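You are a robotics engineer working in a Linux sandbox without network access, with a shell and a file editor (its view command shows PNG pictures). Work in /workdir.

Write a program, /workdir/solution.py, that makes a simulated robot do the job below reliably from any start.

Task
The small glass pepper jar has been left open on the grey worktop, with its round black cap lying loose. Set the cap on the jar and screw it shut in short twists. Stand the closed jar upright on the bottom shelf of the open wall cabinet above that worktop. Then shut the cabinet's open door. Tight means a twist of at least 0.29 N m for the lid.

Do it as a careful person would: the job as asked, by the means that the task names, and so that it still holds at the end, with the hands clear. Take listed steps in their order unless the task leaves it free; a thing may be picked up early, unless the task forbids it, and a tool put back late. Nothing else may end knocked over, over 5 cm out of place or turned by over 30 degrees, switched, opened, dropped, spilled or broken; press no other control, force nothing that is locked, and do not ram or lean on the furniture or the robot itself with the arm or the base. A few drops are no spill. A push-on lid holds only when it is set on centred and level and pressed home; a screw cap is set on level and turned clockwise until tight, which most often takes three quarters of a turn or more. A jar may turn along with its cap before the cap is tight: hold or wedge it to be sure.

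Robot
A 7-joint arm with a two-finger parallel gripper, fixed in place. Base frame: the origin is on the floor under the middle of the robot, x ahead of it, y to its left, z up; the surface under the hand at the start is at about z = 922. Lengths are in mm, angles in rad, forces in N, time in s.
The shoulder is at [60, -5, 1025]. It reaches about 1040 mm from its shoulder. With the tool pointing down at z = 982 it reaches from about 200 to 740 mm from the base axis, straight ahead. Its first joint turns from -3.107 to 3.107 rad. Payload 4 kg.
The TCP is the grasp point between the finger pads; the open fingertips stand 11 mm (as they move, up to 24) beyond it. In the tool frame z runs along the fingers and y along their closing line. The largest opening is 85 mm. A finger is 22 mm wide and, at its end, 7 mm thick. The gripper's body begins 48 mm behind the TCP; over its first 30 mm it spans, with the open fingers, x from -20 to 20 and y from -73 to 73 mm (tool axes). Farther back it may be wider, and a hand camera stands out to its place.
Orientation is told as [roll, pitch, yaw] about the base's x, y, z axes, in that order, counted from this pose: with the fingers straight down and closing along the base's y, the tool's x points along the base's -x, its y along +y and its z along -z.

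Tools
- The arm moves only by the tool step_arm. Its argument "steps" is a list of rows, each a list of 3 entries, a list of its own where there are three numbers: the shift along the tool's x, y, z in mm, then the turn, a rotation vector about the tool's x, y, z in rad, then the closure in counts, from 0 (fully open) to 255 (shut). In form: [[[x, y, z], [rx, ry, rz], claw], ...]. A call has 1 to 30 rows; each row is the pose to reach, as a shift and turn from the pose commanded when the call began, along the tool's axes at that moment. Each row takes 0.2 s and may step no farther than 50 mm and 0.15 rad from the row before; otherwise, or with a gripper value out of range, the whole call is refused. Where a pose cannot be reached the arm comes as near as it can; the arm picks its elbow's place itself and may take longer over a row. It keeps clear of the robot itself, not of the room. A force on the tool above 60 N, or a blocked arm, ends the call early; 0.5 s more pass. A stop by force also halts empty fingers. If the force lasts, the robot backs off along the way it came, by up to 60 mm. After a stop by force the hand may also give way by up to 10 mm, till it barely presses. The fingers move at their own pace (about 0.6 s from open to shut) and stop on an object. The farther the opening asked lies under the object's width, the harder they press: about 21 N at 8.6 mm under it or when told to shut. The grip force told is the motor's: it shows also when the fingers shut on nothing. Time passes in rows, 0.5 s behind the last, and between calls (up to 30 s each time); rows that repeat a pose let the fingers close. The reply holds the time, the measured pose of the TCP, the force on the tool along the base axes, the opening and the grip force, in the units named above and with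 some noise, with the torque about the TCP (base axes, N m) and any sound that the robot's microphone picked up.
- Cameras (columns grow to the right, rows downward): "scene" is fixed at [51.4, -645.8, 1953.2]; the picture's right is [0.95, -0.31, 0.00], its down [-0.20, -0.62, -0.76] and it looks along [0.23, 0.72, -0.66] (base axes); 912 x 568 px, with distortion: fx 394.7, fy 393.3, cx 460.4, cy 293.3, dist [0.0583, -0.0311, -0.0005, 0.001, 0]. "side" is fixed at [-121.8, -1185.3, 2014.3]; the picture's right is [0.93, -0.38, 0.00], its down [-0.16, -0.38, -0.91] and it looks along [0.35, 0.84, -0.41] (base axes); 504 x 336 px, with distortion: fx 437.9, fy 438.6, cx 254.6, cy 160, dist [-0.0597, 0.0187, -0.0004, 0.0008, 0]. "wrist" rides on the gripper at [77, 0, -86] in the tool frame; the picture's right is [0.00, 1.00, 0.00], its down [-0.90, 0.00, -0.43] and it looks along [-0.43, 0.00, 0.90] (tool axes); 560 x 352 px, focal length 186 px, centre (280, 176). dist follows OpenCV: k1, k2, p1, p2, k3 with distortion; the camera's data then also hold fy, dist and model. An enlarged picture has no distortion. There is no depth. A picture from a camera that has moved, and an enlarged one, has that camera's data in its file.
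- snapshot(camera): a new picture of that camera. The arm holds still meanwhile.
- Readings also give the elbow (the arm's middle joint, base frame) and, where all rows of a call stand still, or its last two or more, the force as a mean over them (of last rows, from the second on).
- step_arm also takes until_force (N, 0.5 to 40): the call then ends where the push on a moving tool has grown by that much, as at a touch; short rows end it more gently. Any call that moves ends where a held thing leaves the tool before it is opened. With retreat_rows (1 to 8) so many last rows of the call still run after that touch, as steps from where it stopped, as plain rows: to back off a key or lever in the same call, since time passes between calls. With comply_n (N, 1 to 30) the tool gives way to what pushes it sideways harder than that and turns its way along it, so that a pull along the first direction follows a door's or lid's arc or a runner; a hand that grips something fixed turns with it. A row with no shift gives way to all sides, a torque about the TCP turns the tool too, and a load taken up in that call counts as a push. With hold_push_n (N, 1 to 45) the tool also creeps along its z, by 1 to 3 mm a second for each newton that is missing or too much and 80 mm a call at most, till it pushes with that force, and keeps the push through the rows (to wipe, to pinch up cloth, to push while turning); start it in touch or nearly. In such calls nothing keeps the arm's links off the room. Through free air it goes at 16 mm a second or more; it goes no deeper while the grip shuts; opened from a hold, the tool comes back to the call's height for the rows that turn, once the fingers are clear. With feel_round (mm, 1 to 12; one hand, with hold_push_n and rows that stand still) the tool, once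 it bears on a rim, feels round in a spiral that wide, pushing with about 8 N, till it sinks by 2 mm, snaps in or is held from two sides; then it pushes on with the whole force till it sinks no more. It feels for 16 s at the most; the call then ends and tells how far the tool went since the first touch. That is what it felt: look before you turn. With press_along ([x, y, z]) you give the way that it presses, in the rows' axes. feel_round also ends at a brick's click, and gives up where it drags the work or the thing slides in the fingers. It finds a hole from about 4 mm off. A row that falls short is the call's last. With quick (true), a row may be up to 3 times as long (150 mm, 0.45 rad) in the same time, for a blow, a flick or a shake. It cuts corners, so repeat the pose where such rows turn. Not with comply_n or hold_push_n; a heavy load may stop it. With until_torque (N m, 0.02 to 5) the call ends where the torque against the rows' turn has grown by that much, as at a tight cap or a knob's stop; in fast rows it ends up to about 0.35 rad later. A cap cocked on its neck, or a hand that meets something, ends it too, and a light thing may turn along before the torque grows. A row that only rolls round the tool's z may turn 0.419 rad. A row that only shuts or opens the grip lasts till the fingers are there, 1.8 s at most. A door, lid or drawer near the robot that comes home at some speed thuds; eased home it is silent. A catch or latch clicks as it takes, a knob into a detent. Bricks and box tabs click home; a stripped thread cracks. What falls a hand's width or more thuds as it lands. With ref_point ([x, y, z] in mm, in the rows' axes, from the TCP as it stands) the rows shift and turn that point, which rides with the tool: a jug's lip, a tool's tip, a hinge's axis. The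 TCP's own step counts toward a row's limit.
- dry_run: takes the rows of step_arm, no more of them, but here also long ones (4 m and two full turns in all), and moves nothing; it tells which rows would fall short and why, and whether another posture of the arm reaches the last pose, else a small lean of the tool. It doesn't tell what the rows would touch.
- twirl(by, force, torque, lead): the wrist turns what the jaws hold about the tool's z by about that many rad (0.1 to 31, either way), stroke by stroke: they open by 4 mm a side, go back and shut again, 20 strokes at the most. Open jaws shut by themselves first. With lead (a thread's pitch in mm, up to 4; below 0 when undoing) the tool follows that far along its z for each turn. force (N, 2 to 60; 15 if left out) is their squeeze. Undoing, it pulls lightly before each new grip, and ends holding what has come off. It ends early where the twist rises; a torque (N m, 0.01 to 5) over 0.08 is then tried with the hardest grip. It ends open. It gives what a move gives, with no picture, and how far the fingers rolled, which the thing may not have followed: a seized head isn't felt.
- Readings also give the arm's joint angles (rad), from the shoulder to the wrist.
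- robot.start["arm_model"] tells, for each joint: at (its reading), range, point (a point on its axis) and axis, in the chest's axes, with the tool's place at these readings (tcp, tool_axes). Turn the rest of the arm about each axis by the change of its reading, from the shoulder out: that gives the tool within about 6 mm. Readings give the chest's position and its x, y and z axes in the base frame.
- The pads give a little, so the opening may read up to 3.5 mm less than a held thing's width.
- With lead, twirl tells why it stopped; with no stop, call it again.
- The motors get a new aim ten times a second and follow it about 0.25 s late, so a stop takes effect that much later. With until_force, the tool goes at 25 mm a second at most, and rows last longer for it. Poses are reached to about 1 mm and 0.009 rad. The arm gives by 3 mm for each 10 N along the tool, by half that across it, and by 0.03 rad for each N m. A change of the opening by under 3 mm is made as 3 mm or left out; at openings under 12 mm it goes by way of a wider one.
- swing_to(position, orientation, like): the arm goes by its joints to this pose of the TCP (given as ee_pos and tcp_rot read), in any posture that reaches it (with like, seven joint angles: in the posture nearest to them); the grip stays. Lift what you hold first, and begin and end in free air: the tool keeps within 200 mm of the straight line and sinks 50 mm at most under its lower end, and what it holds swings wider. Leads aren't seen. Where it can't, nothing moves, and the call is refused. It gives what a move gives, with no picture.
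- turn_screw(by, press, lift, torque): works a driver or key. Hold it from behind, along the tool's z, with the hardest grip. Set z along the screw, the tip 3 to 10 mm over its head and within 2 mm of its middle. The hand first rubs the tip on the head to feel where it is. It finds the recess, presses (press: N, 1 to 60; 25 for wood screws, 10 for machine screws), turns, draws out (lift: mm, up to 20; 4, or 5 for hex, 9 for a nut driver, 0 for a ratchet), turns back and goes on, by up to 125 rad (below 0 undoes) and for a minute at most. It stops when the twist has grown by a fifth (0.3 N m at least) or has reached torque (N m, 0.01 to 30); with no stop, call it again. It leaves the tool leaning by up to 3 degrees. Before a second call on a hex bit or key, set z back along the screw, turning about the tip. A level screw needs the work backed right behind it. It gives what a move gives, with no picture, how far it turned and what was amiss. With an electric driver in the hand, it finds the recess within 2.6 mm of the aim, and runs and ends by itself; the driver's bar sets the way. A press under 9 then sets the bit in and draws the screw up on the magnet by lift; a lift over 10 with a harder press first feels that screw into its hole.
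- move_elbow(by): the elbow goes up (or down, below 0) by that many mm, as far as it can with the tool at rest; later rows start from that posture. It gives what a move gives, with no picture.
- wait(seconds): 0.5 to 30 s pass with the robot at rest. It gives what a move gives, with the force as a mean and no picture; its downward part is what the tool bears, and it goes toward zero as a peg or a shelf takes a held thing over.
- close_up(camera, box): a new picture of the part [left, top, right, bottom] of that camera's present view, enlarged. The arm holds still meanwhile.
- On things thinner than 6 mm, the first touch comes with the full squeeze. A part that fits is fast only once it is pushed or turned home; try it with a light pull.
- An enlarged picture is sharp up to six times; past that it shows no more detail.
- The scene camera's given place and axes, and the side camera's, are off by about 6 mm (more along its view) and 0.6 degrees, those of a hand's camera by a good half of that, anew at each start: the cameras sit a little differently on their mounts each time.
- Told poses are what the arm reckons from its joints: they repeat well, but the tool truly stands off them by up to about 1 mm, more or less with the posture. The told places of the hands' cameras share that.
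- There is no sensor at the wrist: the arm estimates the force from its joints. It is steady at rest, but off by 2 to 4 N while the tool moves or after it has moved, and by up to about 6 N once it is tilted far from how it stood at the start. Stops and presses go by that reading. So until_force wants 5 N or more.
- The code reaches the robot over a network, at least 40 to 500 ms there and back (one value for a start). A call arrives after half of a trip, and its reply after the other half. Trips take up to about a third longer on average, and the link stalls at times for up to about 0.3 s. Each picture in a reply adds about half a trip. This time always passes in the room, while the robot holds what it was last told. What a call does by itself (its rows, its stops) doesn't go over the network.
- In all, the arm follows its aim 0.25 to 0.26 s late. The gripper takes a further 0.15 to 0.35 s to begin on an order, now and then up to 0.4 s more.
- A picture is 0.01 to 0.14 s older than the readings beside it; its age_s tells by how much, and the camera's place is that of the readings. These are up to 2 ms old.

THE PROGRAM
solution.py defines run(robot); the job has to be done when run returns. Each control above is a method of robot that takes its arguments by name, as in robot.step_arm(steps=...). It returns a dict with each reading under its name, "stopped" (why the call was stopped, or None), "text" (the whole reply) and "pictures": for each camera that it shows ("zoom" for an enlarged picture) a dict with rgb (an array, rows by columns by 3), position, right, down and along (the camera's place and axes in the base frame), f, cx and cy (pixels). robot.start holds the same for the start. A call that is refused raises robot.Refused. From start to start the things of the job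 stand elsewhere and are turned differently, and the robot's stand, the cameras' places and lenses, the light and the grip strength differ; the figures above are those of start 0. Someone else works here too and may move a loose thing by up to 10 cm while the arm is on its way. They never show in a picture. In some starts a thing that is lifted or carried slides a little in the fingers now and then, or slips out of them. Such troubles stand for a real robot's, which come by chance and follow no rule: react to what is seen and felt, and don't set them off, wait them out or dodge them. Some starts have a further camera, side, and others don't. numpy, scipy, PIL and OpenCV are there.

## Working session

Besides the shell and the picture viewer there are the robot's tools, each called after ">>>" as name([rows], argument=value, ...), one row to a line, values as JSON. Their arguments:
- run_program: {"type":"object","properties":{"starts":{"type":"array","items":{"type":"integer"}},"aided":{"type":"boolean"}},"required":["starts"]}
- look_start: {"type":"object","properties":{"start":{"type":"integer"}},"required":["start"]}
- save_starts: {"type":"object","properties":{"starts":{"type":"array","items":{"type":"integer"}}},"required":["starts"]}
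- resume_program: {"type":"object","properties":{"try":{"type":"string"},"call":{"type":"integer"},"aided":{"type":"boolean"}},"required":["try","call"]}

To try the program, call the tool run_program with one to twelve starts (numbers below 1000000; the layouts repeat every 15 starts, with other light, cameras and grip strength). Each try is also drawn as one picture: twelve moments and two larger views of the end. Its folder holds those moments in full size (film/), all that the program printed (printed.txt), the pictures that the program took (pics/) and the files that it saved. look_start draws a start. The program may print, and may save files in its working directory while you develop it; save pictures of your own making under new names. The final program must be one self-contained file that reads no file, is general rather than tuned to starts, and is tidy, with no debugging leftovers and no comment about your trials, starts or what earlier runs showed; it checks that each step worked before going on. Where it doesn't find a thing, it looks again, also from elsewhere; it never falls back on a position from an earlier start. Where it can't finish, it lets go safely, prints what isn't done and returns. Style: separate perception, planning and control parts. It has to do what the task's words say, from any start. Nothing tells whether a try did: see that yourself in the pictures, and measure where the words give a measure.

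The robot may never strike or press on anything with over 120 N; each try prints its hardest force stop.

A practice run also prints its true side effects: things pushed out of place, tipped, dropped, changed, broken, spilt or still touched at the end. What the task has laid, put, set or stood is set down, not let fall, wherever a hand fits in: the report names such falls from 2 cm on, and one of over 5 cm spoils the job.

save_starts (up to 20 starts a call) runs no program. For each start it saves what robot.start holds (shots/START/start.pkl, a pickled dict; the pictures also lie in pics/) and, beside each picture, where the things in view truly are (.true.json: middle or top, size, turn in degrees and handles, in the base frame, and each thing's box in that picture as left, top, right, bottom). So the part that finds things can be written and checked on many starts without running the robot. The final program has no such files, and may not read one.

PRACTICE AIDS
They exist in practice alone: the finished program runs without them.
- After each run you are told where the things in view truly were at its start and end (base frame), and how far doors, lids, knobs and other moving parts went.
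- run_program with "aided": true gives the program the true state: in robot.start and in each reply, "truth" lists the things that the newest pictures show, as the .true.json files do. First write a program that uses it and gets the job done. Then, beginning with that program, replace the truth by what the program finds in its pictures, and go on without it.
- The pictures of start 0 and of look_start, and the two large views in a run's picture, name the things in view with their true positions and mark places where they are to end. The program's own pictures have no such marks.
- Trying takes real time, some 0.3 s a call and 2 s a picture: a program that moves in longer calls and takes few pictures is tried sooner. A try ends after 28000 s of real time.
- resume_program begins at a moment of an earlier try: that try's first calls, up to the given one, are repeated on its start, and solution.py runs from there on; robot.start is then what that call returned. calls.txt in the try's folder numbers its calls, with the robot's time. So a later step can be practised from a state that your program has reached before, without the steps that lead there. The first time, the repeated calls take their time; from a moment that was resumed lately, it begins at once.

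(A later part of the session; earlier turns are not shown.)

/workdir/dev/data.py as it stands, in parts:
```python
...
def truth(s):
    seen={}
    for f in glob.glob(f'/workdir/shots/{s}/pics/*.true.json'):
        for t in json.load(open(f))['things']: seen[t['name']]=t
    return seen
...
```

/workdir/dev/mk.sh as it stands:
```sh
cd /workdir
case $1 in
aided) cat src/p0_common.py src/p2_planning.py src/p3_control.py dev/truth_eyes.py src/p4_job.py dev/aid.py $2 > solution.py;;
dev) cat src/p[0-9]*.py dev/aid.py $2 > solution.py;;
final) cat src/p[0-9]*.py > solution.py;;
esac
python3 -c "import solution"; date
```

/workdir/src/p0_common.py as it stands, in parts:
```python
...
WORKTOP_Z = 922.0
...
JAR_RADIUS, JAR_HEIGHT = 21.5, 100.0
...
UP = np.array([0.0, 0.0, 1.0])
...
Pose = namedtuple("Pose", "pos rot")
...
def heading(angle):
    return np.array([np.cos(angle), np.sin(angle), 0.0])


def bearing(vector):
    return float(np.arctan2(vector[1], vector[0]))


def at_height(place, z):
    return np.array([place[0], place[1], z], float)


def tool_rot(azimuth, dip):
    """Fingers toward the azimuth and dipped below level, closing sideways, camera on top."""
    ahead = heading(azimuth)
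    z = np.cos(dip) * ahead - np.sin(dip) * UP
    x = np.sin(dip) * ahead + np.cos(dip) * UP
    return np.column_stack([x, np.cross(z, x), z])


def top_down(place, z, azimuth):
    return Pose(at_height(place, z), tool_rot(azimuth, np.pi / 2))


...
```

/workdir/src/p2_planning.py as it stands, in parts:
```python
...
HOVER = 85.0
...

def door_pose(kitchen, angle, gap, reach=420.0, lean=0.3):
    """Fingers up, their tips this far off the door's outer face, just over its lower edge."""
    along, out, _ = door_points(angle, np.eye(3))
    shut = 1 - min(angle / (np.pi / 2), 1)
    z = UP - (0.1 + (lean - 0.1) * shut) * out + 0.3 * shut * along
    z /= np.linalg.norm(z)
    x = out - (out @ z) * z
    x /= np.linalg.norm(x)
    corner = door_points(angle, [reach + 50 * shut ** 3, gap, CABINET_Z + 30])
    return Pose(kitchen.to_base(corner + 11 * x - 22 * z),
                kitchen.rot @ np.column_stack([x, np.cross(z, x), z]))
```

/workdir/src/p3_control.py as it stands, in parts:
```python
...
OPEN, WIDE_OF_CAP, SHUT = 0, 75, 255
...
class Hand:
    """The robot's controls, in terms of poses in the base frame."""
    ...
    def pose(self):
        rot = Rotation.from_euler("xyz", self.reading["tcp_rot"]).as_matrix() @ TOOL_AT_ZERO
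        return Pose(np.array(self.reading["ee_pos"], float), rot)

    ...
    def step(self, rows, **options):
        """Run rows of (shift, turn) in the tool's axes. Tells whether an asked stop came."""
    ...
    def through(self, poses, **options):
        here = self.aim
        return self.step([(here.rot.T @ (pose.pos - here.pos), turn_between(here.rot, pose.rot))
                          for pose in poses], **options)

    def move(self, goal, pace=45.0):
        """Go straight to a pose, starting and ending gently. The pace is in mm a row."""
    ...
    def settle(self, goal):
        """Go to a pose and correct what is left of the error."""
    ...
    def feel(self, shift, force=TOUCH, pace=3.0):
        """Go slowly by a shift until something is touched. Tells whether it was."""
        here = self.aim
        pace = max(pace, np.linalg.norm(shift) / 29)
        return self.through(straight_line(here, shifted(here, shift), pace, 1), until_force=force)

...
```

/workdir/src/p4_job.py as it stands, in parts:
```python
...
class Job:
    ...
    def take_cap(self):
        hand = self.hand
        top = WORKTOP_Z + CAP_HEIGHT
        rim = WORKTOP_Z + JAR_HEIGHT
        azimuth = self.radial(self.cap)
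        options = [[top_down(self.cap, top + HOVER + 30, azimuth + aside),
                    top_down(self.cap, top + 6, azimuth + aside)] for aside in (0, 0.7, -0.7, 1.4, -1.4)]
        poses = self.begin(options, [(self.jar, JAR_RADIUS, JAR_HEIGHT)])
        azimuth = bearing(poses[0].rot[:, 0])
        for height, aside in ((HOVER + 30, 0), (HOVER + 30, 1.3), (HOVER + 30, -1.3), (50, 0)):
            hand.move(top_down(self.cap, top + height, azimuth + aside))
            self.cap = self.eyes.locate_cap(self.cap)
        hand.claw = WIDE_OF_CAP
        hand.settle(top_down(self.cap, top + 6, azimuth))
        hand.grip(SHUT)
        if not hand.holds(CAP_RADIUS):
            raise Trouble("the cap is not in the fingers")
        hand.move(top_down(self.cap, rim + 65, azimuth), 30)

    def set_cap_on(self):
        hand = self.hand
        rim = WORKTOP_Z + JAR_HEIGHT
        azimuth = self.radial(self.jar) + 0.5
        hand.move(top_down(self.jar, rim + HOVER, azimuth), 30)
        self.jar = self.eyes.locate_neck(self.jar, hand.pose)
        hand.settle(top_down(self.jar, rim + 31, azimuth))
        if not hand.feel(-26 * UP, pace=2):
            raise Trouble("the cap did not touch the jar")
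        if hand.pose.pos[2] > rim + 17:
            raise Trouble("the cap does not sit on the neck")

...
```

```bash
cd /workdir; cat > dev/x1.py <<'E'
def _run(robot):
    h=Hand(robot); h.claw=SHUT; az=bearing(h.pose.rot[:,0])
    def tr():
        robot.snapshot(camera='wrist'); j=robot.truth['spice jar']; l=robot.truth['lid']
        return j['centre'],j['tilt'],l['centre'],l['tilt']
    for off in ((4,0),(0,3),(-2,0),(0,-1.5),(1,0)):
        j=np.array(tr()[0])
        h.settle(top_down(j[:2]+off,1052,az))
        t=h.feel(-26*UP,pace=2); print('off',off,'touch',t,h.pose.pos,h.force,tr())
        if h.pose.pos[2]<1040: return
        try: h.step([(np.zeros(3),np.zeros(3))]*8,hold_push_n=8)
        except Trouble as e: print('T',e)
        print('   push',h.pose.pos,h.force,tr())
        if h.pose.pos[2]<1040: return
        h.aim=h.pose
        h.move(top_down(h.pose.pos,1058,az),6)
    j=np.array(tr()[0]); h.settle(top_down(j[:2]+(2,2),1052,az)); h.feel(-26*UP,pace=2)
    try: h.step([(np.zeros(3),np.zeros(3))]*3,hold_push_n=9,feel_round=4)
    except Trouble as e: print('T',e)
    print('   round',h.pose.pos,h.force,tr(),h.reading['text'].split('\n')[-1])
E
bash dev/mk.sh aided dev/x1.py
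```

```text
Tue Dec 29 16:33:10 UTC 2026
```

>>> resume_program(try="runs/014_start3", call=45, aided=true)

```text
start 3: the program ran to its end; ended at 146 s after 40 calls; force stops 0; side effects: spice jar/cap is still touched; picture: runs/016_start3/film.png
truly, at the start (base frame, mm): spice jar middle [510.0, -523.0, 972.0], turned 37.0 degrees; near wall cabinet left door middle [555.0, -149.0, 1748.0], turned to 90.0 degrees (shut 0.0, open 100.0); range oven dial middle [561.0, -5.0, 852.0], turned to 0.0 degrees (shut 0.0, open 260.0); range front right knob middle [671.0, 105.0, 852.0], turned to 180.0 degrees (shut 180.0, open 0.0); screw organiser lid middle [833.0, 87.0, 982.0], turned to -0.0 degrees (shut 0.0, open 100.0); screw organiser middle [833.0, 87.0, 952.0], turned 46.0 degrees; range back right knob middle [782.0, 216.0, 852.0], turned to 180.0 degrees (shut 180.0, open 0.0)
truly, at the end (base frame, mm): spice jar middle [489.0, -353.0, 972.0], turned 45.0 degrees; near wall cabinet left door middle [555.0, -149.0, 1748.0], turned to 90.0 degrees (shut 0.0, open 100.0); lid middle [491.0, -351.0, 1031.0], turned -3.0 degrees; near base cabinet drawer middle [470.0, -467.0, 772.0], slid to 0.0 (shut 0.0, open 360.0); range oven dial middle [561.0, -5.0, 852.0], turned to 0.0 degrees (shut 0.0, open 260.0)
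truly, parts that move: near wall cabinet left door turns from 0 (shut) to 100 (open) degrees: 90 at the start, 90 to 90 on the way, 90 at the end; range oven dial turns from 0 (shut) to 260 (open) degrees: 0 at the start, 0 to 0 on the way, 0 at the end; range front right knob turns from 180 (shut) to 0 (open) degrees: 180 at the start, 180 to 180 on the way, 180 at the end; screw organiser lid turns from 0 (shut) to 100 (open) degrees: -0 at the start, -0 to -0 on the way, -0 at the end; range back right knob turns from 180 (shut) to 0 (open) degrees: 180 at the start, 180 to 180 on the way, 180 at the end; near base cabinet drawer slides from 0 (shut) to 360 (open) mm: 0 at the start, 0 to 0 on the way, 0 at the end
off (4, 0) touch True [ 493.3 -353.4 1045.8] [-0.3 -1.6  1.6] ([489.0, -353.0, 972.0], 0, [493.0, -354.0, 1031.0], 0)
   push [ 493.4 -353.2 1045.8] [-1.  -1.3  8.3] ([489.0, -353.0, 972.0], 0, [493.0, -354.0, 1031.0], 0)
off (0, 3) touch True [ 488.7 -350.6 1045.7] [-0.4 -0.2  1.7] ([489.0, -353.0, 972.0], 0, [489.0, -351.0, 1031.0], 0)
   push [ 489.  -350.7 1045.7] [-1.1 -0.2  7.4] ([489.0, -353.0, 972.0], 0, [489.0, -351.0, 1031.0], 0)
off (-2, 0) touch True [ 487.4 -352.9 1045.5] [-0.1 -1.   1.3] ([489.0, -353.0, 972.0], 0, [488.0, -353.0, 1031.0], 1)
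   push [ 488.  -353.  1045.2] [-0.6 -1.2  7.9] ([489.0, -353.0, 972.0], 0, [488.0, -353.0, 1031.0], 1)
off (0, -1.5) touch True [ 488.2 -354.5 1045.4] [-0.6 -2.   0.9] ([489.0, -353.0, 972.0], 0, [488.0, -355.0, 1031.0], 0)
   push [ 488.3 -354.5 1045.4] [-1.2 -1.8  9. ] ([489.0, -353.0, 972.0], 0, [488.0, -355.0, 1031.0], 1)
off (1, 0) touch True [ 490.3 -353.5 1045.6] [ 0.5 -1.3  1.3] ([489.0, -353.0, 972.0], 0, [490.0, -354.0, 1031.0], 0)
   push [ 490.3 -353.5 1045.6] [ 0.1 -0.9  7.8] ([489.0, -353.0, 972.0], 0, [490.0, -354.0, 1031.0], 0)
   round [ 490.8 -350.9 1045.6] [ 1.  -2.1  7.4] ([489.0, -353.0, 972.0], 0, [491.0, -351.0, 1031.0], 0) chest axes: [[1.0, 0.0, 0.0001], [0.0, 1.0, -0.0001], [-0.0001, 0.0001, 1.0]]
```

```bash
cd /workdir; tail -8 runs/016_start3/log.txt | cut -c1-330; tail -3 runs/016_start3/calls.txt
```

```text
33 _run_code/_run t 123.4 p [490.3, -353.5, 1045.6] F [0.1, -0.9, 7.8] M [0.18, 0.19, 0.17] w 39.2 42.6 q [-0.75  0.62 -0.14  1.    0.08  1.52  0.45]  mean force: [0.07, -0.95, 6.99]
34 _run_code/_run/tr snapshot wrist ('spice jar', [489.0, -353.0, 972.0], 46.0, 0) ('lid', [490.0, -354.0, 1031.0], -1.0, 0) 90.0
35 _run/move t 125.3 p [490.1, -353.3, 1053.0] F [-1.1, -0.9, 1.1] M [0.19, -0.14, 0.05] w 38.9 42.5 q [-0.75  0.62 -0.13  0.98  0.08  1.55  0.46]  
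36 _run_code/_run/tr snapshot wrist ('spice jar', [489.0, -353.0, 972.0], 46.0, 0) ('lid', [490.0, -354.0, 1038.0], -1.0, 0) 90.0
37 _run/settle/move t 126.6 p [490.7, -350.6, 1051.5] F [0.6, -1.6, -0.1] M [0.14, 0.21, 0.03] w 38.9 42.6 q [-0.74  0.62 -0.13  0.97  0.08  1.56  0.45]  
38 _run/feel t 128.7 p [490.8, -351.1, 1045.7] F [0.4, -1.8, 1.5] M [0.18, 0.08, 0.1] w 38.9 42.9 q [-0.74  0.62 -0.13  0.99  0.08  1.54  0.45]  stopped in row 6: the force on the tool changed by as much as was asked; the commanded pose now lies on the ro
39 _run_code/_run t 146.0 p [490.8, -350.9, 1045.6] F [1.0, -2.1, 7.4] M [0.11, 0.23, 0.19] w 38.9 42.1 q [-0.74  0.62 -0.12  1.    0.07  1.52  0.43]  mean force: [-0.39, -1.41, 8.28] the tool went since the first touch: [0.0, 0.3, 0.0]
40 _run_code/_run/tr snapshot wrist ('spice jar', [489.0, -353.0, 972.0], 45.0, 0) ('lid', [491.0, -351.0, 1031.0], -3.0, 0) 90.0
83 128.7 s step_arm
84 146.0 s step_arm
85 146.2 s snapshot
```

```bash
cd /workdir; cat > dev/x1.py <<'E'
def _run(robot):
    h=Hand(robot); h.claw=SHUT; az=bearing(h.pose.rot[:,0]); rim=1022
    def tr():
        robot.snapshot(camera='wrist'); j=robot.truth['spice jar']; l=robot.truth['lid']
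        return j['centre'],j['tilt'],l['centre'],l['tilt']
    def cap_pose(place,ahead,z,tilt):
        rot=tool_rot(az,np.pi/2+tilt)
        return Pose(at_height(place,z)+ahead*heading(az)-24*rot[:,2],rot)
    j=np.array(tr()[0])
    for ex,ey in ((0,1.5),(1.5,-1.5),(-1.5,1),(-1.5,-2),(0,3),(3,0)):
        p=j[:2]+(ex*heading(az)+ey*heading(az+np.pi/2))[:2]
        h.move(cap_pose(p,2.5,rim+7,0.14))
        t=h.feel(-12*UP,pace=2); z=(h.pose.pos+24*h.pose.rot[:,2])[2]
        print('err',ex,ey,'touch',t,z,h.force)
        path=[(1.7,-.2,.14),(0.8,-.4,.14),(0,-.7,.14),(-.8,-1,.14),(-1.5,-1.3,.14),(-1.5,-1.6,.11),(-1.5,-2,.08),(-1.5,-2.5,.05),(-1.2,-3,.02),(-.6,-4,0),(0,-5,0)]
        t=h.through([cap_pose(p,a,z+d,k) for a,d,k in path],until_force=12)
        print('    hook',t,(h.pose.pos+24*h.pose.rot[:,2])[2],h.force,tr())
        h.move(top_down(h.pose.pos,1056,az),6); r=tr(); j=np.array(r[0])
        if j[2]>974: print('engaged'); return
E
bash dev/mk.sh aided dev/x1.py
```

```text
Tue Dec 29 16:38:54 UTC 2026
```

>>> resume_program(try="runs/014_start3", call=45, aided=true)

```text
start 3: the program ran to its end; ended at 137 s after 37 calls; force stops 0; side effects: spice jar/cap is still touched; picture: runs/017_start3/film.png
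truly, at the start (base frame, mm): spice jar middle [510.0, -523.0, 972.0], turned 37.0 degrees; near wall cabinet left door middle [555.0, -149.0, 1748.0], turned to 90.0 degrees (shut 0.0, open 100.0); range oven dial middle [561.0, -5.0, 852.0], turned to 0.0 degrees (shut 0.0, open 260.0); range front right knob middle [671.0, 105.0, 852.0], turned to 180.0 degrees (shut 180.0, open 0.0); screw organiser lid middle [833.0, 87.0, 982.0], turned to -0.0 degrees (shut 0.0, open 100.0); screw organiser middle [833.0, 87.0, 952.0], turned 46.0 degrees; range back right knob middle [782.0, 216.0, 852.0], turned to 180.0 degrees (shut 180.0, open 0.0)
truly, at the end (base frame, mm): spice jar middle [487.0, -352.0, 972.0], turned 46.0 degrees; near wall cabinet left door middle [555.0, -149.0, 1748.0], turned to 90.0 degrees (shut 0.0, open 100.0); lid middle [490.0, -353.0, 1036.0], turned -2.0 degrees; near base cabinet drawer middle [470.0, -467.0, 772.0], slid to 0.0 (shut 0.0, open 360.0); range oven dial middle [561.0, -5.0, 852.0], turned to 0.0 degrees (shut 0.0, open 260.0)
truly, parts that move: near wall cabinet left door turns from 0 (shut) to 100 (open) degrees: 90 at the start, 90 to 90 on the way, 90 at the end; range oven dial turns from 0 (shut) to 260 (open) degrees: 0 at the start, 0 to 0 on the way, 0 at the end; range front right knob turns from 180 (shut) to 0 (open) degrees: 180 at the start, 180 to 180 on the way, 180 at the end; screw organiser lid turns from 0 (shut) to 100 (open) degrees: -0 at the start, -0 to -0 on the way, -0 at the end; range back right knob turns from 180 (shut) to 0 (open) degrees: 180 at the start, 180 to 180 on the way, 180 at the end; near base cabinet drawer slides from 0 (shut) to 360 (open) mm: 0 at the start,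 0 to 0 on the way, 0 at the end
err 0 1.5 touch True 1020.7284627035226 [ 0.8 -1.   1.2]
    hook False 1021.700407997944 [ 1.9 -2.   7.9] ([488.0, -353.0, 972.0], 1, [489.0, -352.0, 1031.0], 1)
err 1.5 -1.5 touch False 1021.3154470849884 [-1.   0.   5.4]
    hook False 1021.800239999344 [ 1.8 -0.8 12.5] ([488.0, -353.0, 972.0], 0, [492.0, -354.0, 1031.0], 0)
err -1.5 1 touch False 1017.2519651256202 [-0.2 -1.2 -0.3]
    hook False 1012.2 [-0.2 -0.5  0.6] ([487.0, -352.0, 972.0], 0, [487.0, -352.0, 1021.0], 0)
err -1.5 -2 touch True 1022.7216576655956 [ 0.6 -1.2  0.5]
    hook False 1022.0 [ 2.2 -0.2  6.3] ([486.0, -352.0, 972.0], 1, [486.0, -354.0, 1031.0], 0)
err 0 3 touch True 1021.3221926770051 [-1.1 -1.6  1.3]
    hook False 1022.000191999744 [ 1.1 -2.6  9. ] ([486.0, -352.0, 972.0], 1, [488.0, -350.0, 1031.0], 0)
err 3 0 touch True 1020.6316690872094 [ 1.8 -1.   1.1]
    hook False 1021.700047999984 [ 0.6  0.2 10.7] ([487.0, -352.0, 972.0], 0, [491.0, -354.0, 1031.0], 0)
```

```bash
cd /workdir; python3 - <<'E'
f='dev/x1.py'; s=open(f).read()
i=s.index("    for ex,ey in")
s=s[:i]+'''    import time
    for ex,ey in ((0,1.5),(1.5,-1.5),(-1.5,-2),(0,3),(3,0),(0,0)):
        p=j[:2]+(ex*heading(az)+ey*heading(az+np.pi/2))[:2]; t0=time.time()
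        h.move(cap_pose(p,3.5,rim+7,0.2))
        path=[(3.5,3,.2),(3.5,0.7,.2),(3.5,0.7,.2),(2,.7,.2),(0,.7,.2),(-2,.7,.2),(-3.5,.5,.2),(-3.5,0,.2),(-3.5,-1,.2),(-3.5,-2,.2),(-3.5,-2.5,.17),(-3.5,-3,.13),(-3.5,-3.5,.09),(-3,-4,.05),(-2.5,-4.5,.02),(-1.5,-5,0),(0,-6,0)]
        t=h.through([cap_pose(p,a,rim+d,k) for a,d,k in path],until_force=10)
        r=tr(); print('err',ex,ey,'hook',t,(h.pose.pos+24*h.pose.rot[:,2])[2],h.force,r,h.reading['stopped'] and h.reading['stopped'][:18])
        h.move(top_down(h.pose.pos,1056,az),6); r=tr(); j=np.array(r[0]); print(time.time()-t0)
        if j[2]>974: print('engaged'); return
'''
open(f,'w').write(s)
E
bash dev/mk.sh aided dev/x1.py
```

```text
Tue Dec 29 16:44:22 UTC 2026
```

>>> resume_program(try="runs/014_start3", call=45, aided=true)

```text
start 3: the program ran to its end; ended at 132 s after 31 calls; force stops 0; side effects: spice jar/cap is still touched; picture: runs/018_start3/film.png
truly, at the start (base frame, mm): spice jar middle [510.0, -523.0, 972.0], turned 37.0 degrees; near wall cabinet left door middle [555.0, -149.0, 1748.0], turned to 90.0 degrees (shut 0.0, open 100.0); range oven dial middle [561.0, -5.0, 852.0], turned to 0.0 degrees (shut 0.0, open 260.0); range front right knob middle [671.0, 105.0, 852.0], turned to 180.0 degrees (shut 180.0, open 0.0); screw organiser lid middle [833.0, 87.0, 982.0], turned to -0.0 degrees (shut 0.0, open 100.0); screw organiser middle [833.0, 87.0, 952.0], turned 46.0 degrees; range back right knob middle [782.0, 216.0, 852.0], turned to 180.0 degrees (shut 180.0, open 0.0)
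truly, at the end (base frame, mm): spice jar middle [489.0, -353.0, 972.0], turned 46.0 degrees; near wall cabinet left door middle [555.0, -149.0, 1748.0], turned to 90.0 degrees (shut 0.0, open 100.0); lid middle [490.0, -355.0, 1041.0], turned -1.0 degrees; near base cabinet drawer middle [470.0, -467.0, 772.0], slid to 0.0 (shut 0.0, open 360.0); range oven dial middle [561.0, -5.0, 852.0], turned to 0.0 degrees (shut 0.0, open 260.0)
truly, parts that move: near wall cabinet left door turns from 0 (shut) to 100 (open) degrees: 90 at the start, 90 to 90 on the way, 90 at the end; range oven dial turns from 0 (shut) to 260 (open) degrees: 0 at the start, 0 to 0 on the way, 0 at the end; range front right knob turns from 180 (shut) to 0 (open) degrees: 180 at the start, 180 to 180 on the way, 180 at the end; screw organiser lid turns from 0 (shut) to 100 (open) degrees: -0 at the start, -0 to -0 on the way, -0 at the end; range back right knob turns from 180 (shut) to 0 (open) degrees: 180 at the start, 180 to 180 on the way, 180 at the end; near base cabinet drawer slides from 0 (shut) to 360 (open) mm: 0 at the start, 0 to 0 on the way, 0 at the end
err 0 1.5 hook False 1015.8000959998719 [ 0. -1.  1.] ([489.0, -353.0, 972.0], 0, [490.0, -352.0, 1026.0], 0) None
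31.054898262023926
err 1.5 -1.5 hook False 1016.000095999872 [ 0.2 -1.6  0.7] ([489.0, -354.0, 972.0], 1, [490.0, -355.0, 1026.0], 0) None
29.232213497161865
err -1.5 -2 hook False 1021.6011999899999 [ 1.  -1.4  8.5] ([488.0, -353.0, 972.0], 1, [488.0, -355.0, 1031.0], 1) None
30.871814727783203
err 0 3 hook False 1021.6006359964069 [ 0.8 -1.4  6. ] ([489.0, -353.0, 972.0], 0, [490.0, -351.0, 1031.0], 0) None
28.688831090927124
err 3 0 hook False 1016.200047999984 [-0.4 -1.5  0.7] ([490.0, -353.0, 972.0], 1, [492.0, -354.0, 1026.0], 0) None
25.27979850769043
err 0 0 hook False 1016.1000479999839 [-1.1 -0.6  1. ] ([489.0, -353.0, 972.0], 1, [490.0, -355.0, 1025.0], 0) None
29.17837119102478
```

```bash
cd /workdir; python3 - <<'E'
f='src/p2_planning.py'; s=open(f).read()
s=s.replace('''def door_pose(''','''def hooking_poses(neck, azimuth, depth):
    """Poses that hook the low edge of the tilted cap over the neck and then level the cap.

    The neck nests in the cap's skirt, which centres the light jar. The cap's mouth lies this
    deep beyond the TCP.
    """
    ahead_above_tilt = [(4, 8, .2), (4, 3, .2), (4, .7, .2), (4, .7, .2), (2, .7, .2), (0, .7, .2),
                        (-2, .7, .2), (-3.5, .5, .2), (-3.5, -.5, .2), (-3.5, -2, .2),
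                        (-3.5, -2.5, .16), (-3.5, -3, .11), (-3, -4, .06), (-2.5, -4.5, .02),
                        (-1.5, -5, 0), (0, -6, 0)]
    poses = []
    for ahead, above, tilt in ahead_above_tilt:
        rot = tool_rot(azimuth, np.pi / 2 + tilt)
        mouth = at_height(neck, WORKTOP_Z + JAR_HEIGHT + above) + ahead * heading(azimuth)
        poses.append(Pose(mouth - depth * rot[:, 2], rot))
    return poses


def door_pose(''')
open(f,'w').write(s)
f='src/p4_job.py'; s=open(f).read()
s=s.replace('''        hand.settle(top_down(self.jar, rim + 31, azimuth))
        if not hand.feel(-26 * UP, pace=2):
''','''        poses = hooking_poses(self.jar, azimuth, 24)
        hand.settle(poses[0])
        if not (hand.through(poses[1:], until_force=10) or hand.feel(-12 * UP, pace=2)):
''')
s=s.replace("for height, aside in ((HOVER + 30, 0), (HOVER + 30, 1.3), (HOVER + 30, -1.3), (50, 0)):","for height, aside in ((HOVER + 30, 0), (HOVER, 1.5), (HOVER, -1.5), (45, 0)):")
open(f,'w').write(s)
E
bash dev/mk.sh aided
```

```text
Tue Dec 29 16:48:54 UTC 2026
```

>>> run_program(starts=[1,7], aided=true)

```text
start 1: the program ran to its end; ended at 249 s after 140 calls; force stops 0; side effects: none; picture: runs/019_start1/film.png
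truly, at the start (base frame, mm): spice jar middle [709.0, -438.0, 972.0], turned -138.0 degrees; near wall cabinet left door middle [498.0, 187.0, 1748.0], turned to 90.0 degrees (shut 0.0, open 100.0); lid middle [600.0, -150.0, 931.0], turned 0.0 degrees; range oven dial middle [400.0, 293.0, 852.0], turned to 0.0 degrees (shut 0.0, open 260.0); near base cabinet drawer middle [662.0, -98.0, 772.0], slid to 0.0 (shut 0.0, open 360.0)
truly, at the end (base frame, mm): spice jar middle [875.0, -93.0, 1432.0], turned 86.0 degrees; near wall cabinet left door middle [516.0, 98.0, 1748.0], turned to 71.1 degrees (shut 0.0, open 100.0)
truly, parts that move: near wall cabinet left door turns from 0 (shut) to 100 (open) degrees: 90 at the start, 71.1 to 90 on the way, 71.1 at the end; range oven dial turns from 0 (shut) to 260 (open) degrees: 0 at the start, 0 to 0 on the way, 0 at the end; near base cabinet drawer slides from 0 (shut) to 360 (open) mm: 0 at the start, 0 to 0 on the way, 0 at the end; impact driver chuck turns from 0 (shut) to 360 (open) degrees: 0 at the start, 0 to 0 on the way, 0 at the end; impact driver trigger slides from 0 (shut) to 7 (open) mm: -0 at the start, -0 to -0 on the way, -0 at the end; impact driver direction switch turns from 0 (shut) to 50 (open) degrees: 0 at the start, 0 to 0 on the way, 0 at the end; screw organiser lid turns from 0 (shut) to 100 (open) degrees: -0 at the start, -0 to -0 on the way, -0 at the end
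torque [[ 0.17  0.23  0.24  0.32  0.57  0.47  0.46  0.46  0.48  0.46]
 [43.3  46.   48.8  49.4  53.3  52.7  52.   54.3  53.7  54.3 ]] [0.21 0.07 0.18 0.21 0.17 0.08 0.18 0.08 0.29 0.33] 0.2425
torque [[ 0.36  0.33  0.21  0.55  0.34  0.44  0.41  0.49  0.4   0.43]
 [40.4  43.4  48.   50.5  51.8  53.7  54.4  52.9  53.3  53.3 ]] [0.21 0.07 0.18 0.21 0.17 0.08 0.18 0.08 0.29 0.33] 0.21875
File "solution.py", line 781, in run
    try: _run(Spy(robot))
         ~~~~^^^^^^^^^^^^
  File "solution.py", line 751, in run
    job.shut_door()
    ~~~~~~~~~~~~~^^
  File "solution.py", line 727, in shut_door
    poses = self.begin(options, doors=angles[:1] + angles)
  File "solution.py", line 589, in begin
    self.swing(posture)
    ~~~~~~~~~~^^^^^^^^^
  File "solution.py", line 580, in swing
    self.hand.swing(posture, self.arm.pose(posture))
    ~~~~~~~~~~~~~~~^^^^^^^^^^^^^^^^^^^^^^^^^^^^^^^^^
  File "solution.py", line 539, in swing
    raise Trouble(self.reading["stopped"] or "a swing fell short")
<run_path>.Trouble: the arm was blocked; the commanded pose is now the measured one

start 7: the program ran to its end; ended at 242 s after 135 calls; force stops 0; side effects: near wall cabinet door1 is still touched; picture: runs/019_start7/film.png
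truly, at the start (base frame, mm): spice jar middle [578.0, -199.0, 972.0], turned 141.0 degrees; near wall cabinet left door middle [448.0, 237.0, 1748.0], turned to 90.0 degrees (shut 0.0, open 100.0); lid middle [550.0, -100.0, 931.0], turned 0.0 degrees; near base cabinet drawer middle [612.0, -48.0, 772.0], slid to 0.0 (shut 0.0, open 360.0)
truly, at the end (base frame, mm): spice jar middle [825.0, -44.0, 1432.0], turned -7.0 degrees; near wall cabinet left door middle [452.0, 199.0, 1748.0], turned to 82.1 degrees (shut 0.0, open 100.0); range oven dial middle [350.0, 343.0, 852.0], turned to 0.0 degrees (shut 0.0, open 260.0)
truly, parts that move: near wall cabinet left door turns from 0 (shut) to 100 (open) degrees: 90 at the start, 82.1 to 90 on the way, 82.1 at the end; near base cabinet drawer slides from 0 (shut) to 360 (open) mm: 0 at the start, 0 to 0 on the way, 0 at the end; range oven dial turns from 0 (shut) to 260 (open) degrees: 0 at the start, 0 to 0 on the way, 0 at the end; screw organiser lid turns from 0 (shut) to 100 (open) degrees: -0 at the start, -0 to -0 on the way, -0 at the end; range front right knob turns from 180 (shut) to 0 (open) degrees: 180 at the start, 180 to 180 on the way, 180 at the end; range back right knob turns from 180 (shut) to 0 (open) degrees: 180 at the start, 180 to 180 on the way, 180 at the end
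torque [[ 0.18  0.16  0.15  0.17  0.24  0.24  0.27  0.3   0.27  0.23]
 [41.2  45.1  47.9  49.5  52.6  54.7  53.7  52.5  51.6  55.7 ]] [ 0.15 -0.04 -0.04 -0.13 -0.09 -0.06 -0.08 -0.01 -0.03 -0.13] 0.30500000000000005
torque [[ 0.1   0.3   0.34  0.33  0.28  0.29  0.26  0.2   0.35  0.43]
 [40.7  46.1  50.   49.7  51.   52.4  52.8  53.4  52.9  54.6 ]] [ 0.15 -0.04 -0.04 -0.13 -0.09 -0.06 -0.08 -0.01 -0.03 -0.13] 0.3812500000000001
, in run
    try: _run(Spy(robot))
         ~~~~^^^^^^^^^^^^
  File "solution.py", line 751, in run
    job.shut_door()
    ~~~~~~~~~~~~~^^
  File "solution.py", line 727, in shut_door
    poses = self.begin(options, doors=angles[:1] + angles)
  File "solution.py", line 589, in begin
    self.swing(posture)
    ~~~~~~~~~~^^^^^^^^^
  File "solution.py", line 580, in swing
    self.hand.swing(posture, self.arm.pose(posture))
    ~~~~~~~~~~~~~~~^^^^^^^^^^^^^^^^^^^^^^^^^^^^^^^^^
  File "solution.py", line 539, in swing
    raise Trouble(self.reading["stopped"] or "a swing fell short")
<run_path>.Trouble: the arm was blocked (hand on something outside); the commanded pose is now the measured one
```

```bash
cd /workdir; grep -v -e twist -e close_up runs/019_start1/log.txt | sed -n '32,200p' | cut -c1-235 | sed 's/ M \[[^]]*\]//; s/spice //'; echo; tail -5 runs/019_start7/log.txt | cut -c1-260
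```

```text
38 set_cap_on/settle/move t 70.8 p [530.1, -303.5, 1053.5] F [-0.4, 0.2, 0.9] w 39.1 35.0 q [-0.52  0.8   0.04  0.64  0.07  1.88  0.47]  
39 set_cap_on t 74.5 p [520.8, -302.7, 1039.9] F [-0.2, -0.6, -0.3] w 39.1 34.6 q [-0.58  0.6  -0.    1.04  0.    1.5   0.5 ]  
40 set_cap_on/feel t 76.6 p [521.4, -303.2, 1034.5] F [-0.8, 0.1, 0.4] w 39.1 34.8 q [-0.58  0.6  -0.    1.05  0.    1.48  0.5 ]  stopped in row 7: the force on the tool changed by as much as was asked; the comman
41 spin_cap_down t 79.3 p [520.3, -303.8, 1033.9] F [-1.3, -0.1, 9.9] w 39.1 34.6 q [-0.46  0.6   0.25  1.07 -0.14  1.48 -0.52]  
42 spin_cap_down t 81.2 p [520.3, -303.8, 1033.9] F [0.1, 0.0, -0.7] w 60.0 0.1 q [-0.46  0.6   0.25  1.07 -0.14  1.48 -0.52]  mean force: [0.02, -0.04, -0.59]
43 spin_cap_down/move t 84.5 p [520.9, -302.7, 1025.0] F [-0.4, 0.4, 0.0] w 60.0 0.0 q [-0.59  0.61 -0.01  1.08  0.01  1.46  0.55]  
44 spin_cap_down/settle/move t 85.3 p [521.1, -302.9, 1032.1] F [-0.1, -0.3, -0.8] w 60.0 0.0 q [-0.59  0.6  -0.01  1.06  0.    1.48  0.55]  
45 spin_cap_down/grip t 86.8 p [521.1, -303.0, 1032.1] F [-0.2, -0.6, -0.5] w 38.9 35.3 q [-0.59  0.61 -0.01  1.06  0.    1.48  0.55]  mean force: [-0.18, -0.44, -0.57]
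46 spin_cap_down t 89.5 p [521.1, -303.8, 1031.2] F [-0.9, -0.9, 9.0] w 38.9 34.1 q [-0.46  0.6   0.24  1.07 -0.14  1.48 -0.47]  
47 spin_cap_down t 91.4 p [521.1, -303.9, 1031.2] F [-0.6, 0.0, -1.5] w 60.5 0.1 q [-0.46  0.6   0.24  1.07 -0.14  1.48 -0.47]  mean force: [-0.57, 0.02, -1.43]
48 spin_cap_down/move t 94.7 p [521.0, -302.7, 1023.6] F [0.3, -0.7, -0.4] w 60.5 0.0 q [-0.58  0.6  -0.    1.09  0.    1.45  0.55]  
49 spin_cap_down/settle/move t 95.5 p [520.7, -302.4, 1031.8] F [-0.9, -0.3, -0.5] w 60.5 0.1 q [-0.58  0.6  -0.    1.07  0.    1.47  0.55]  
50 spin_cap_down/grip t 97.7 p [520.7, -302.5, 1031.7] F [-1.5, 0.0, -0.8] w 39.1 34.9 q [-0.59  0.6  -0.    1.07  0.    1.47  0.55]  mean force: [-1.42, -0.1, -0.77]
51 spin_cap_down t 100.5 p [520.7, -303.6, 1031.2] F [-1.5, -1.1, 9.6] w 39.1 35.0 q [-0.46  0.6   0.25  1.08 -0.14  1.48 -0.46]  
52 spin_cap_down t 102.5 p [520.8, -303.8, 1031.2] F [-0.3, -0.6, 0.0] w 60.0 0.1 q [-0.46  0.61  0.25  1.07 -0.14  1.48 -0.47]  mean force: [-0.37, -0.71, 0.04]
53 spin_cap_down/move t 105.6 p [520.9, -302.8, 1023.5] F [0.2, -0.8, -0.3] w 60.0 0.0 q [-0.58  0.61  0.    1.08  0.    1.45  0.55]  
54 spin_cap_down/settle/move t 106.5 p [521.1, -302.4, 1031.5] F [-1.0, -0.1, -1.5] w 60.0 0.0 q [-0.58  0.6   0.    1.06  0.    1.48  0.55]  
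55 spin_cap_down/grip t 108.6 p [521.0, -302.5, 1031.5] F [-1.3, 0.1, -1.3] w 38.9 34.7 q [-0.58  0.6   0.    1.06 -0.    1.48  0.55]  mean force: [-1.15, -0.08, -1.41]
56 spin_cap_down t 111.4 p [520.6, -302.9, 1030.6] F [-0.7, -0.2, 8.9] w 38.9 34.5 q [-0.46  0.6   0.26  1.08 -0.14  1.47 -0.46]  
57 spin_cap_down t 113.4 p [520.4, -303.0, 1030.6] F [0.2, -0.3, -1.0] w 60.5 0.0 q [-0.46  0.6   0.25  1.08 -0.14  1.48 -0.46]  mean force: [0.14, -0.25, -0.92]
58 spin_cap_down/move t 116.5 p [521.0, -302.8, 1022.9] F [-0.4, 0.2, -0.9] w 60.5 0.1 q [-0.58  0.61  0.01  1.09 -0.01  1.45  0.56]  
59 spin_cap_down/move t 117.8 p [520.9, -303.0, 1106.8] F [-0.4, -0.9, 0.0] w 85.2 0.1 q [-0.58  0.61  0.01  0.82 -0.01  1.72  0.56]  
60 locate_closed/zoom/peek snapshot wrist ('jar', [521.0, -303.0, 972.0], -151.0, 0) ('lid', [521.0, -303.0, 1017.0], 115.0, 0) 90.0
62 tighten_cap/settle/move t 119.9 p [521.3, -303.1, 984.5] F [-0.7, 0.4, 1.3] w 85.2 0.0 q [-0.58  0.63 -0.    1.17  0.    1.35  0.6 ]  
73 tighten_cap/settle/move t 131.9 p [521.0, -303.4, 985.2] F [-1.4, -1.1, -0.6] w 85.2 0.0 q [-0.58  0.62  0.    1.18 -0.    1.33  0.6 ]  
74 tighten_cap/feel t 133.8 p [521.2, -303.3, 977.7] F [-0.3, 0.4, 0.0] w 85.2 0.1 q [-0.58  0.63  0.    1.2  -0.    1.31  0.6 ]  stopped in row 5: the force on the tool changed by as much as was asked; the comma
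75 tighten_cap t 135.4 p [522.5, -303.9, 977.0] F [-5.0, 3.5, 36.5] w 85.2 0.0 q [-0.58  0.61  0.    1.23 -0.    1.27  0.6 ]  mean force: [-3.16, 2.12, 22.42]
86 tighten_cap t 145.8 p [522.4, -303.5, 982.7] F [-1.1, 0.3, -0.8] w 85.2 0.0 q [-0.43  0.67  0.3   1.12 -0.18  1.42 -0.48]  
87 locate_closed/zoom/peek snapshot wrist ('jar', [526.0, -306.0, 972.0], 154.0, 0) ('lid', [526.0, -306.0, 1017.0], 47.0, 0) 90.0
89 tighten_cap/settle/move t 149.5 p [520.8, -302.6, 984.6] F [-0.5, -1.1, -0.2] w 85.2 0.1 q [-0.57  0.62  0.02  1.18 -0.01  1.34  0.61]  
90 tighten_cap/feel t 151.3 p [521.6, -303.4, 977.6] F [-0.1, 0.6, 0.8] w 85.2 0.0 q [-0.57  0.63  0.02  1.19 -0.01  1.32  0.61]  stopped in row 5: the force on the tool changed by as much as was asked; the comma
91 tighten_cap t 152.9 p [523.0, -303.9, 976.8] F [-6.8, 3.7, 38.7] w 85.2 0.1 q [-0.57  0.61  0.02  1.23 -0.01  1.27  0.61]  mean force: [-3.12, 2.12, 23.21]
102 tighten_cap t 163.7 p [522.7, -304.5, 982.0] F [-0.7, -0.8, -0.7] w 85.2 0.2 q [-0.43  0.68  0.31  1.1  -0.2   1.44 -0.46]  
103 locate_closed/zoom/peek snapshot wrist ('jar', [528.0, -312.0, 972.0], 87.0, 1) ('lid', [528.0, -312.0, 1017.0], -21.0, 1) 90.0
105 tighten_cap/move t 166.2 p [520.6, -303.2, 1107.4] F [0.7, 0.7, -0.2] w 85.2 0.1 q [-0.5   0.6   0.2   0.82 -0.11  1.72  0.06]  
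106 begin/swing/swing t 170.4 p [472.2, -545.4, 1088.7] F [0.0, 0.5, 0.4] w 85.2 0.0 q [-0.62  0.55  0.26  1.17  0.27  0.92 -0.1 ] want [-0.63  0.55  0.24  1.17  0.28  0.92 -0.1 ] 
107 begin/swing/swing t 173.5 p [445.0, -641.6, 1113.6] F [-0.3, 0.5, 0.5] w 85.2 0.1 q [-0.74  0.49  0.31  1.52  0.59  0.12 -0.21] want [-0.77  0.49  0.28  1.52  0.66  0.13 -0.26] 
108 begin/swing/swing t 176.6 p [466.0, -546.0, 1090.3] F [-0.6, 0.1, 0.3] w 85.2 0.0 q [-0.91  0.43  0.31  1.87  1.05 -0.65 -0.42] want [-0.9   0.44  0.33  1.87  1.05 -0.67 -0.42] 
109 begin/swing/swing t 179.8 p [446.1, -303.9, 1103.8] F [-0.5, -0.2, -0.8] w 85.2 0.0 q [-1.05  0.38  0.34  2.22  1.43 -1.45 -0.58] want [-1.03  0.38  0.37  2.22  1.43 -1.46 -0.58] 
110 shelve_jar/take_jar/move t 181.2 p [445.7, -304.1, 1008.3] F [-1.4, -0.6, 0.6] w 85.2 0.0 q [-1.08  0.66  0.33  2.29  1.36 -1.57 -0.26]  
111 locate_jar/zoom/peek snapshot wrist ('jar', [527.0, -312.0, 972.0], 87.0, 0) ('lid', [527.0, -312.0, 1017.0], -21.0, 0) 90.0
113 shelve_jar/take_jar/move t 183.9 p [527.2, -311.8, 983.9] F [-0.9, 0.1, 0.2] w 85.2 0.1 q [-0.94  0.74  0.23  2.17  1.15 -1.46 -0.28]  
114 shelve_jar/take_jar/grip t 186.1 p [527.0, -311.8, 984.2] F [-0.6, 0.5, 0.2] w 42.5 34.9 q [-0.94  0.74  0.23  2.17  1.15 -1.46 -0.28]  mean force: [-0.7, 0.31, 0.23]
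115 shelve_jar/move t 187.6 p [520.9, -303.5, 1044.2] F [-0.8, -0.7, -2.9] w 42.5 34.9 q [-0.93  0.57  0.24  2.19  1.2  -1.38 -0.42]  
116 shelve_jar/peek snapshot wrist ('jar', [522.0, -302.0, 1032.0], 87.0, 0) ('lid', [522.0, -302.0, 1077.0], -21.0, 0) 90.0
117 shelve_jar/move t 193.7 p [704.9, -92.2, 1468.3] F [-1.4, 0.3, -2.9] w 42.5 34.9 q [-0.25  0.1   0.02  1.24  2.52 -0.46 -2.52]  
118 shelve_jar/peek snapshot wrist ('jar', [705.0, -92.0, 1455.0], 86.0, 1) ('lid', [705.0, -91.0, 1499.0], -22.0, 1) 90.0
119 shelve_jar/move t 196.6 p [874.9, -92.7, 1467.7] F [-1.4, 0.6, -2.1] w 42.5 34.5 q [-0.09  0.59  0.31  0.53  2.52 -0.67 -2.76]  
120 shelve_jar/peek snapshot wrist ('jar', [875.0, -92.0, 1454.0], 86.0, 0) ('lid', [875.0, -92.0, 1499.0], -22.0, 0) 90.0
121 shelve_jar/feel t 200.7 p [873.9, -92.6, 1445.5] F [-0.3, -0.9, 1.1] w 42.5 34.5 q [-0.07  0.55  0.28  0.69  2.48 -0.55 -2.66]  stopped in row 16: the force on the tool changed by as much as was asked; the comma
122 shelve_jar/grip t 202.3 p [875.4, -92.5, 1445.7] F [-0.3, -0.1, -0.5] w 85.2 0.1 q [-0.07  0.56  0.3   0.65  2.49 -0.58 -2.69]  mean force: [-0.15, -0.46, -0.09]
123 shelve_jar/move t 204.2 p [786.4, -92.2, 1446.1] F [-0.6, 0.1, 0.1] w 85.2 0.1 q [-0.06  0.3   0.25  1.06  2.43 -0.47 -2.51]  
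124 shelve_jar/peek snapshot wrist ('jar', [875.0, -93.0, 1432.0], 86.0, 0) ('lid', [875.0, -93.0, 1477.0], -22.0, 0) 90.0
125 shelve_jar/move t 205.9 p [685.4, -94.9, 1469.0] F [0.2, 0.4, -0.4] w 85.2 0.0 q [-0.05  0.06  0.27  1.28  2.42 -0.5  -2.45]  
126 shelve_jar/peek snapshot wrist ('jar', [875.0, -93.0, 1432.0], 86.0, 0) ('lid', [875.0, -93.0, 1477.0], -22.0, 0) 90.0
127 shut_door/grip t 207.8 p [685.9, -95.1, 1469.6] F [0.6, 0.0, -1.2] w 0.0 28.4 q [-0.05  0.06  0.27  1.28  2.42 -0.51 -2.45]  mean force: [0.52, 0.46, -0.89]
128 begin/swing/swing t 214.0 p [745.4, -87.7, 1230.0] F [-1.5, 0.5, 0.7] w 0.0 28.5 q [-0.02  0.31  0.34  1.35  2.4  -0.65 -1.45] want [-0.05  0.31  0.3   1.35  2.42 -0.64 -1.47] 
129 begin/swing/swing t 217.3 p [790.9, 60.8, 1171.5] F [-0.9, -0.8, -0.3] w 0.0 27.4 q [ 0.1   0.49  0.41  1.47  1.56 -0.8  -0.96] want [ 0.11  0.5   0.45  1.47  1.54 -0.82 -0.96] 
130 begin/swing/swing t 220.6 p [844.9, 73.5, 1176.3] F [-1.0, 0.0, -0.2] w 0.0 27.8 q [ 0.2   0.67  0.49  1.59  0.7  -0.97 -0.44] want [ 0.25  0.68  0.55  1.6   0.68 -0.99 -0.46] 
131 begin/swing/swing swing_to REFUSED it found no way there; nothing moved
132 begin/swing/swing t 224.6 p [854.2, 117.2, 1028.0] F [-1.4, 1.0, -0.6] w 0.0 27.9 q [ 0.49  0.99  0.71  1.7   0.21 -1.12 -0.22] want [ 0.52  1.01  0.76  1.7   0.21 -1.12 -0.26] 
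133 begin/swing/swing t 227.1 p [832.3, 132.8, 1132.7] F [-1.6, 0.7, 0.1] w 0.0 28.5 q [ 0.78  1.06  0.93  1.72 -0.38 -1.12 -0.07] want [ 0.8   1.08  0.96  1.72 -0.38 -1.11 -0.1 ] 
134 begin/swing/swing t 228.8 p [795.4, 233.6, 1167.0] F [0.2, -0.4, -0.5] w 0.0 28.0 q [ 0.97  1.12  1.2   1.77 -0.19 -1.18  0.2 ] want [ 0.98  1.14  1.23  1.77 -0.2  -1.17  0.17] 
135 begin/swing/swing t 230.8 p [712.2, 262.0, 1238.8] F [-0.7, 0.3, -0.7] w 0.0 28.1 q [ 1.18  1.24  1.63  1.96 -0.09 -1.24  0.32] want [ 1.18  1.27  1.65  1.96 -0.1  -1.24  0.29] 
136 begin/swing/swing t 233.8 p [661.7, 287.3, 1234.7] F [-1.1, 1.6, -1.5] w 0.0 28.3 q [ 1.32  1.29  1.62  2.07 -0.25 -1.22  1.07] want [ 1.32  1.29  1.63  2.07 -0.25 -1.22  1.07] 
137 begin/swing/swing t 237.1 p [570.6, 295.1, 1277.1] F [-0.4, 1.2, -1.7] w 0.0 28.1 q [ 1.2   0.83  0.95  2.17 -0.4  -1.78  1.92] want [ 1.4   1.46  1.7   2.18 -0.59 -1.31  1.14] 
138 begin/swing/swing t 239.1 p [536.4, 239.1, 1334.3] F [-0.6, 1.5, -1.5] w 0.0 27.9 q [ 1.19  0.91  0.95  2.04 -0.81 -1.92  1.8 ] want [ 1.35  1.19  1.35  2.05 -0.99 -1.58  1.54] 
139 begin/swing/swing swing_to REFUSED it found no way there; nothing moved
140 begin/swing/swing t 249.4 p [450.3, 199.1, 1513.4] F [0.1, 0.6, -2.1] w 0.0 27.7 q [ 2.27 -0.38  1.5   2.21  0.17 -1.62 -1.3 ] want [ 1.4   1.27  1.41  2.01 -1.04 -1.76  1.51] the forearm leant on something, up t

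131 begin/swing/swing t 230.6 p [346.9, 405.9, 1111.2] F [-3.9, -0.2, -1.4] M [0.25, -0.1, -0.53] w 0.0 22.4 q [-0.44  1.03 -1.33  1.84 -0.7   0.74  0.57] want [-0.44  1.04 -1.34  1.85 -0.69  0.73  0.57] 
132 begin/swing/swing t 233.2 p [199.8, 366.7, 1302.4] F [1.6, 1.9, -2.4] M [0.21, 0.03, 0.03] w 0.0 22.4 q [-0.12  1.18 -1.38  1.89 -1.2   1.3   0.56] want [-0.11  1.2  -1.39  1.89 -1.19  1.29  0.56] 
133 begin/swing/swing swing_to REFUSED it found no way there; nothing moved
134 begin/swing/swing swing_to REFUSED it found no way there; nothing moved
135 begin/swing/swing t 242.1 p [399.9, 215.2, 1193.8] F [3.2, -6.2, -3.4] M [0.34, 0.22, -0.06] w 0.0 22.8 q [-0.59  0.23 -0.95  1.37 -0.36  1.53  0.39] want [ 0.21  1.36 -1.45  1.93 -1.68  1.84  0.55] stops so far: 1 stopped: the arm was blocked (hand on som
```

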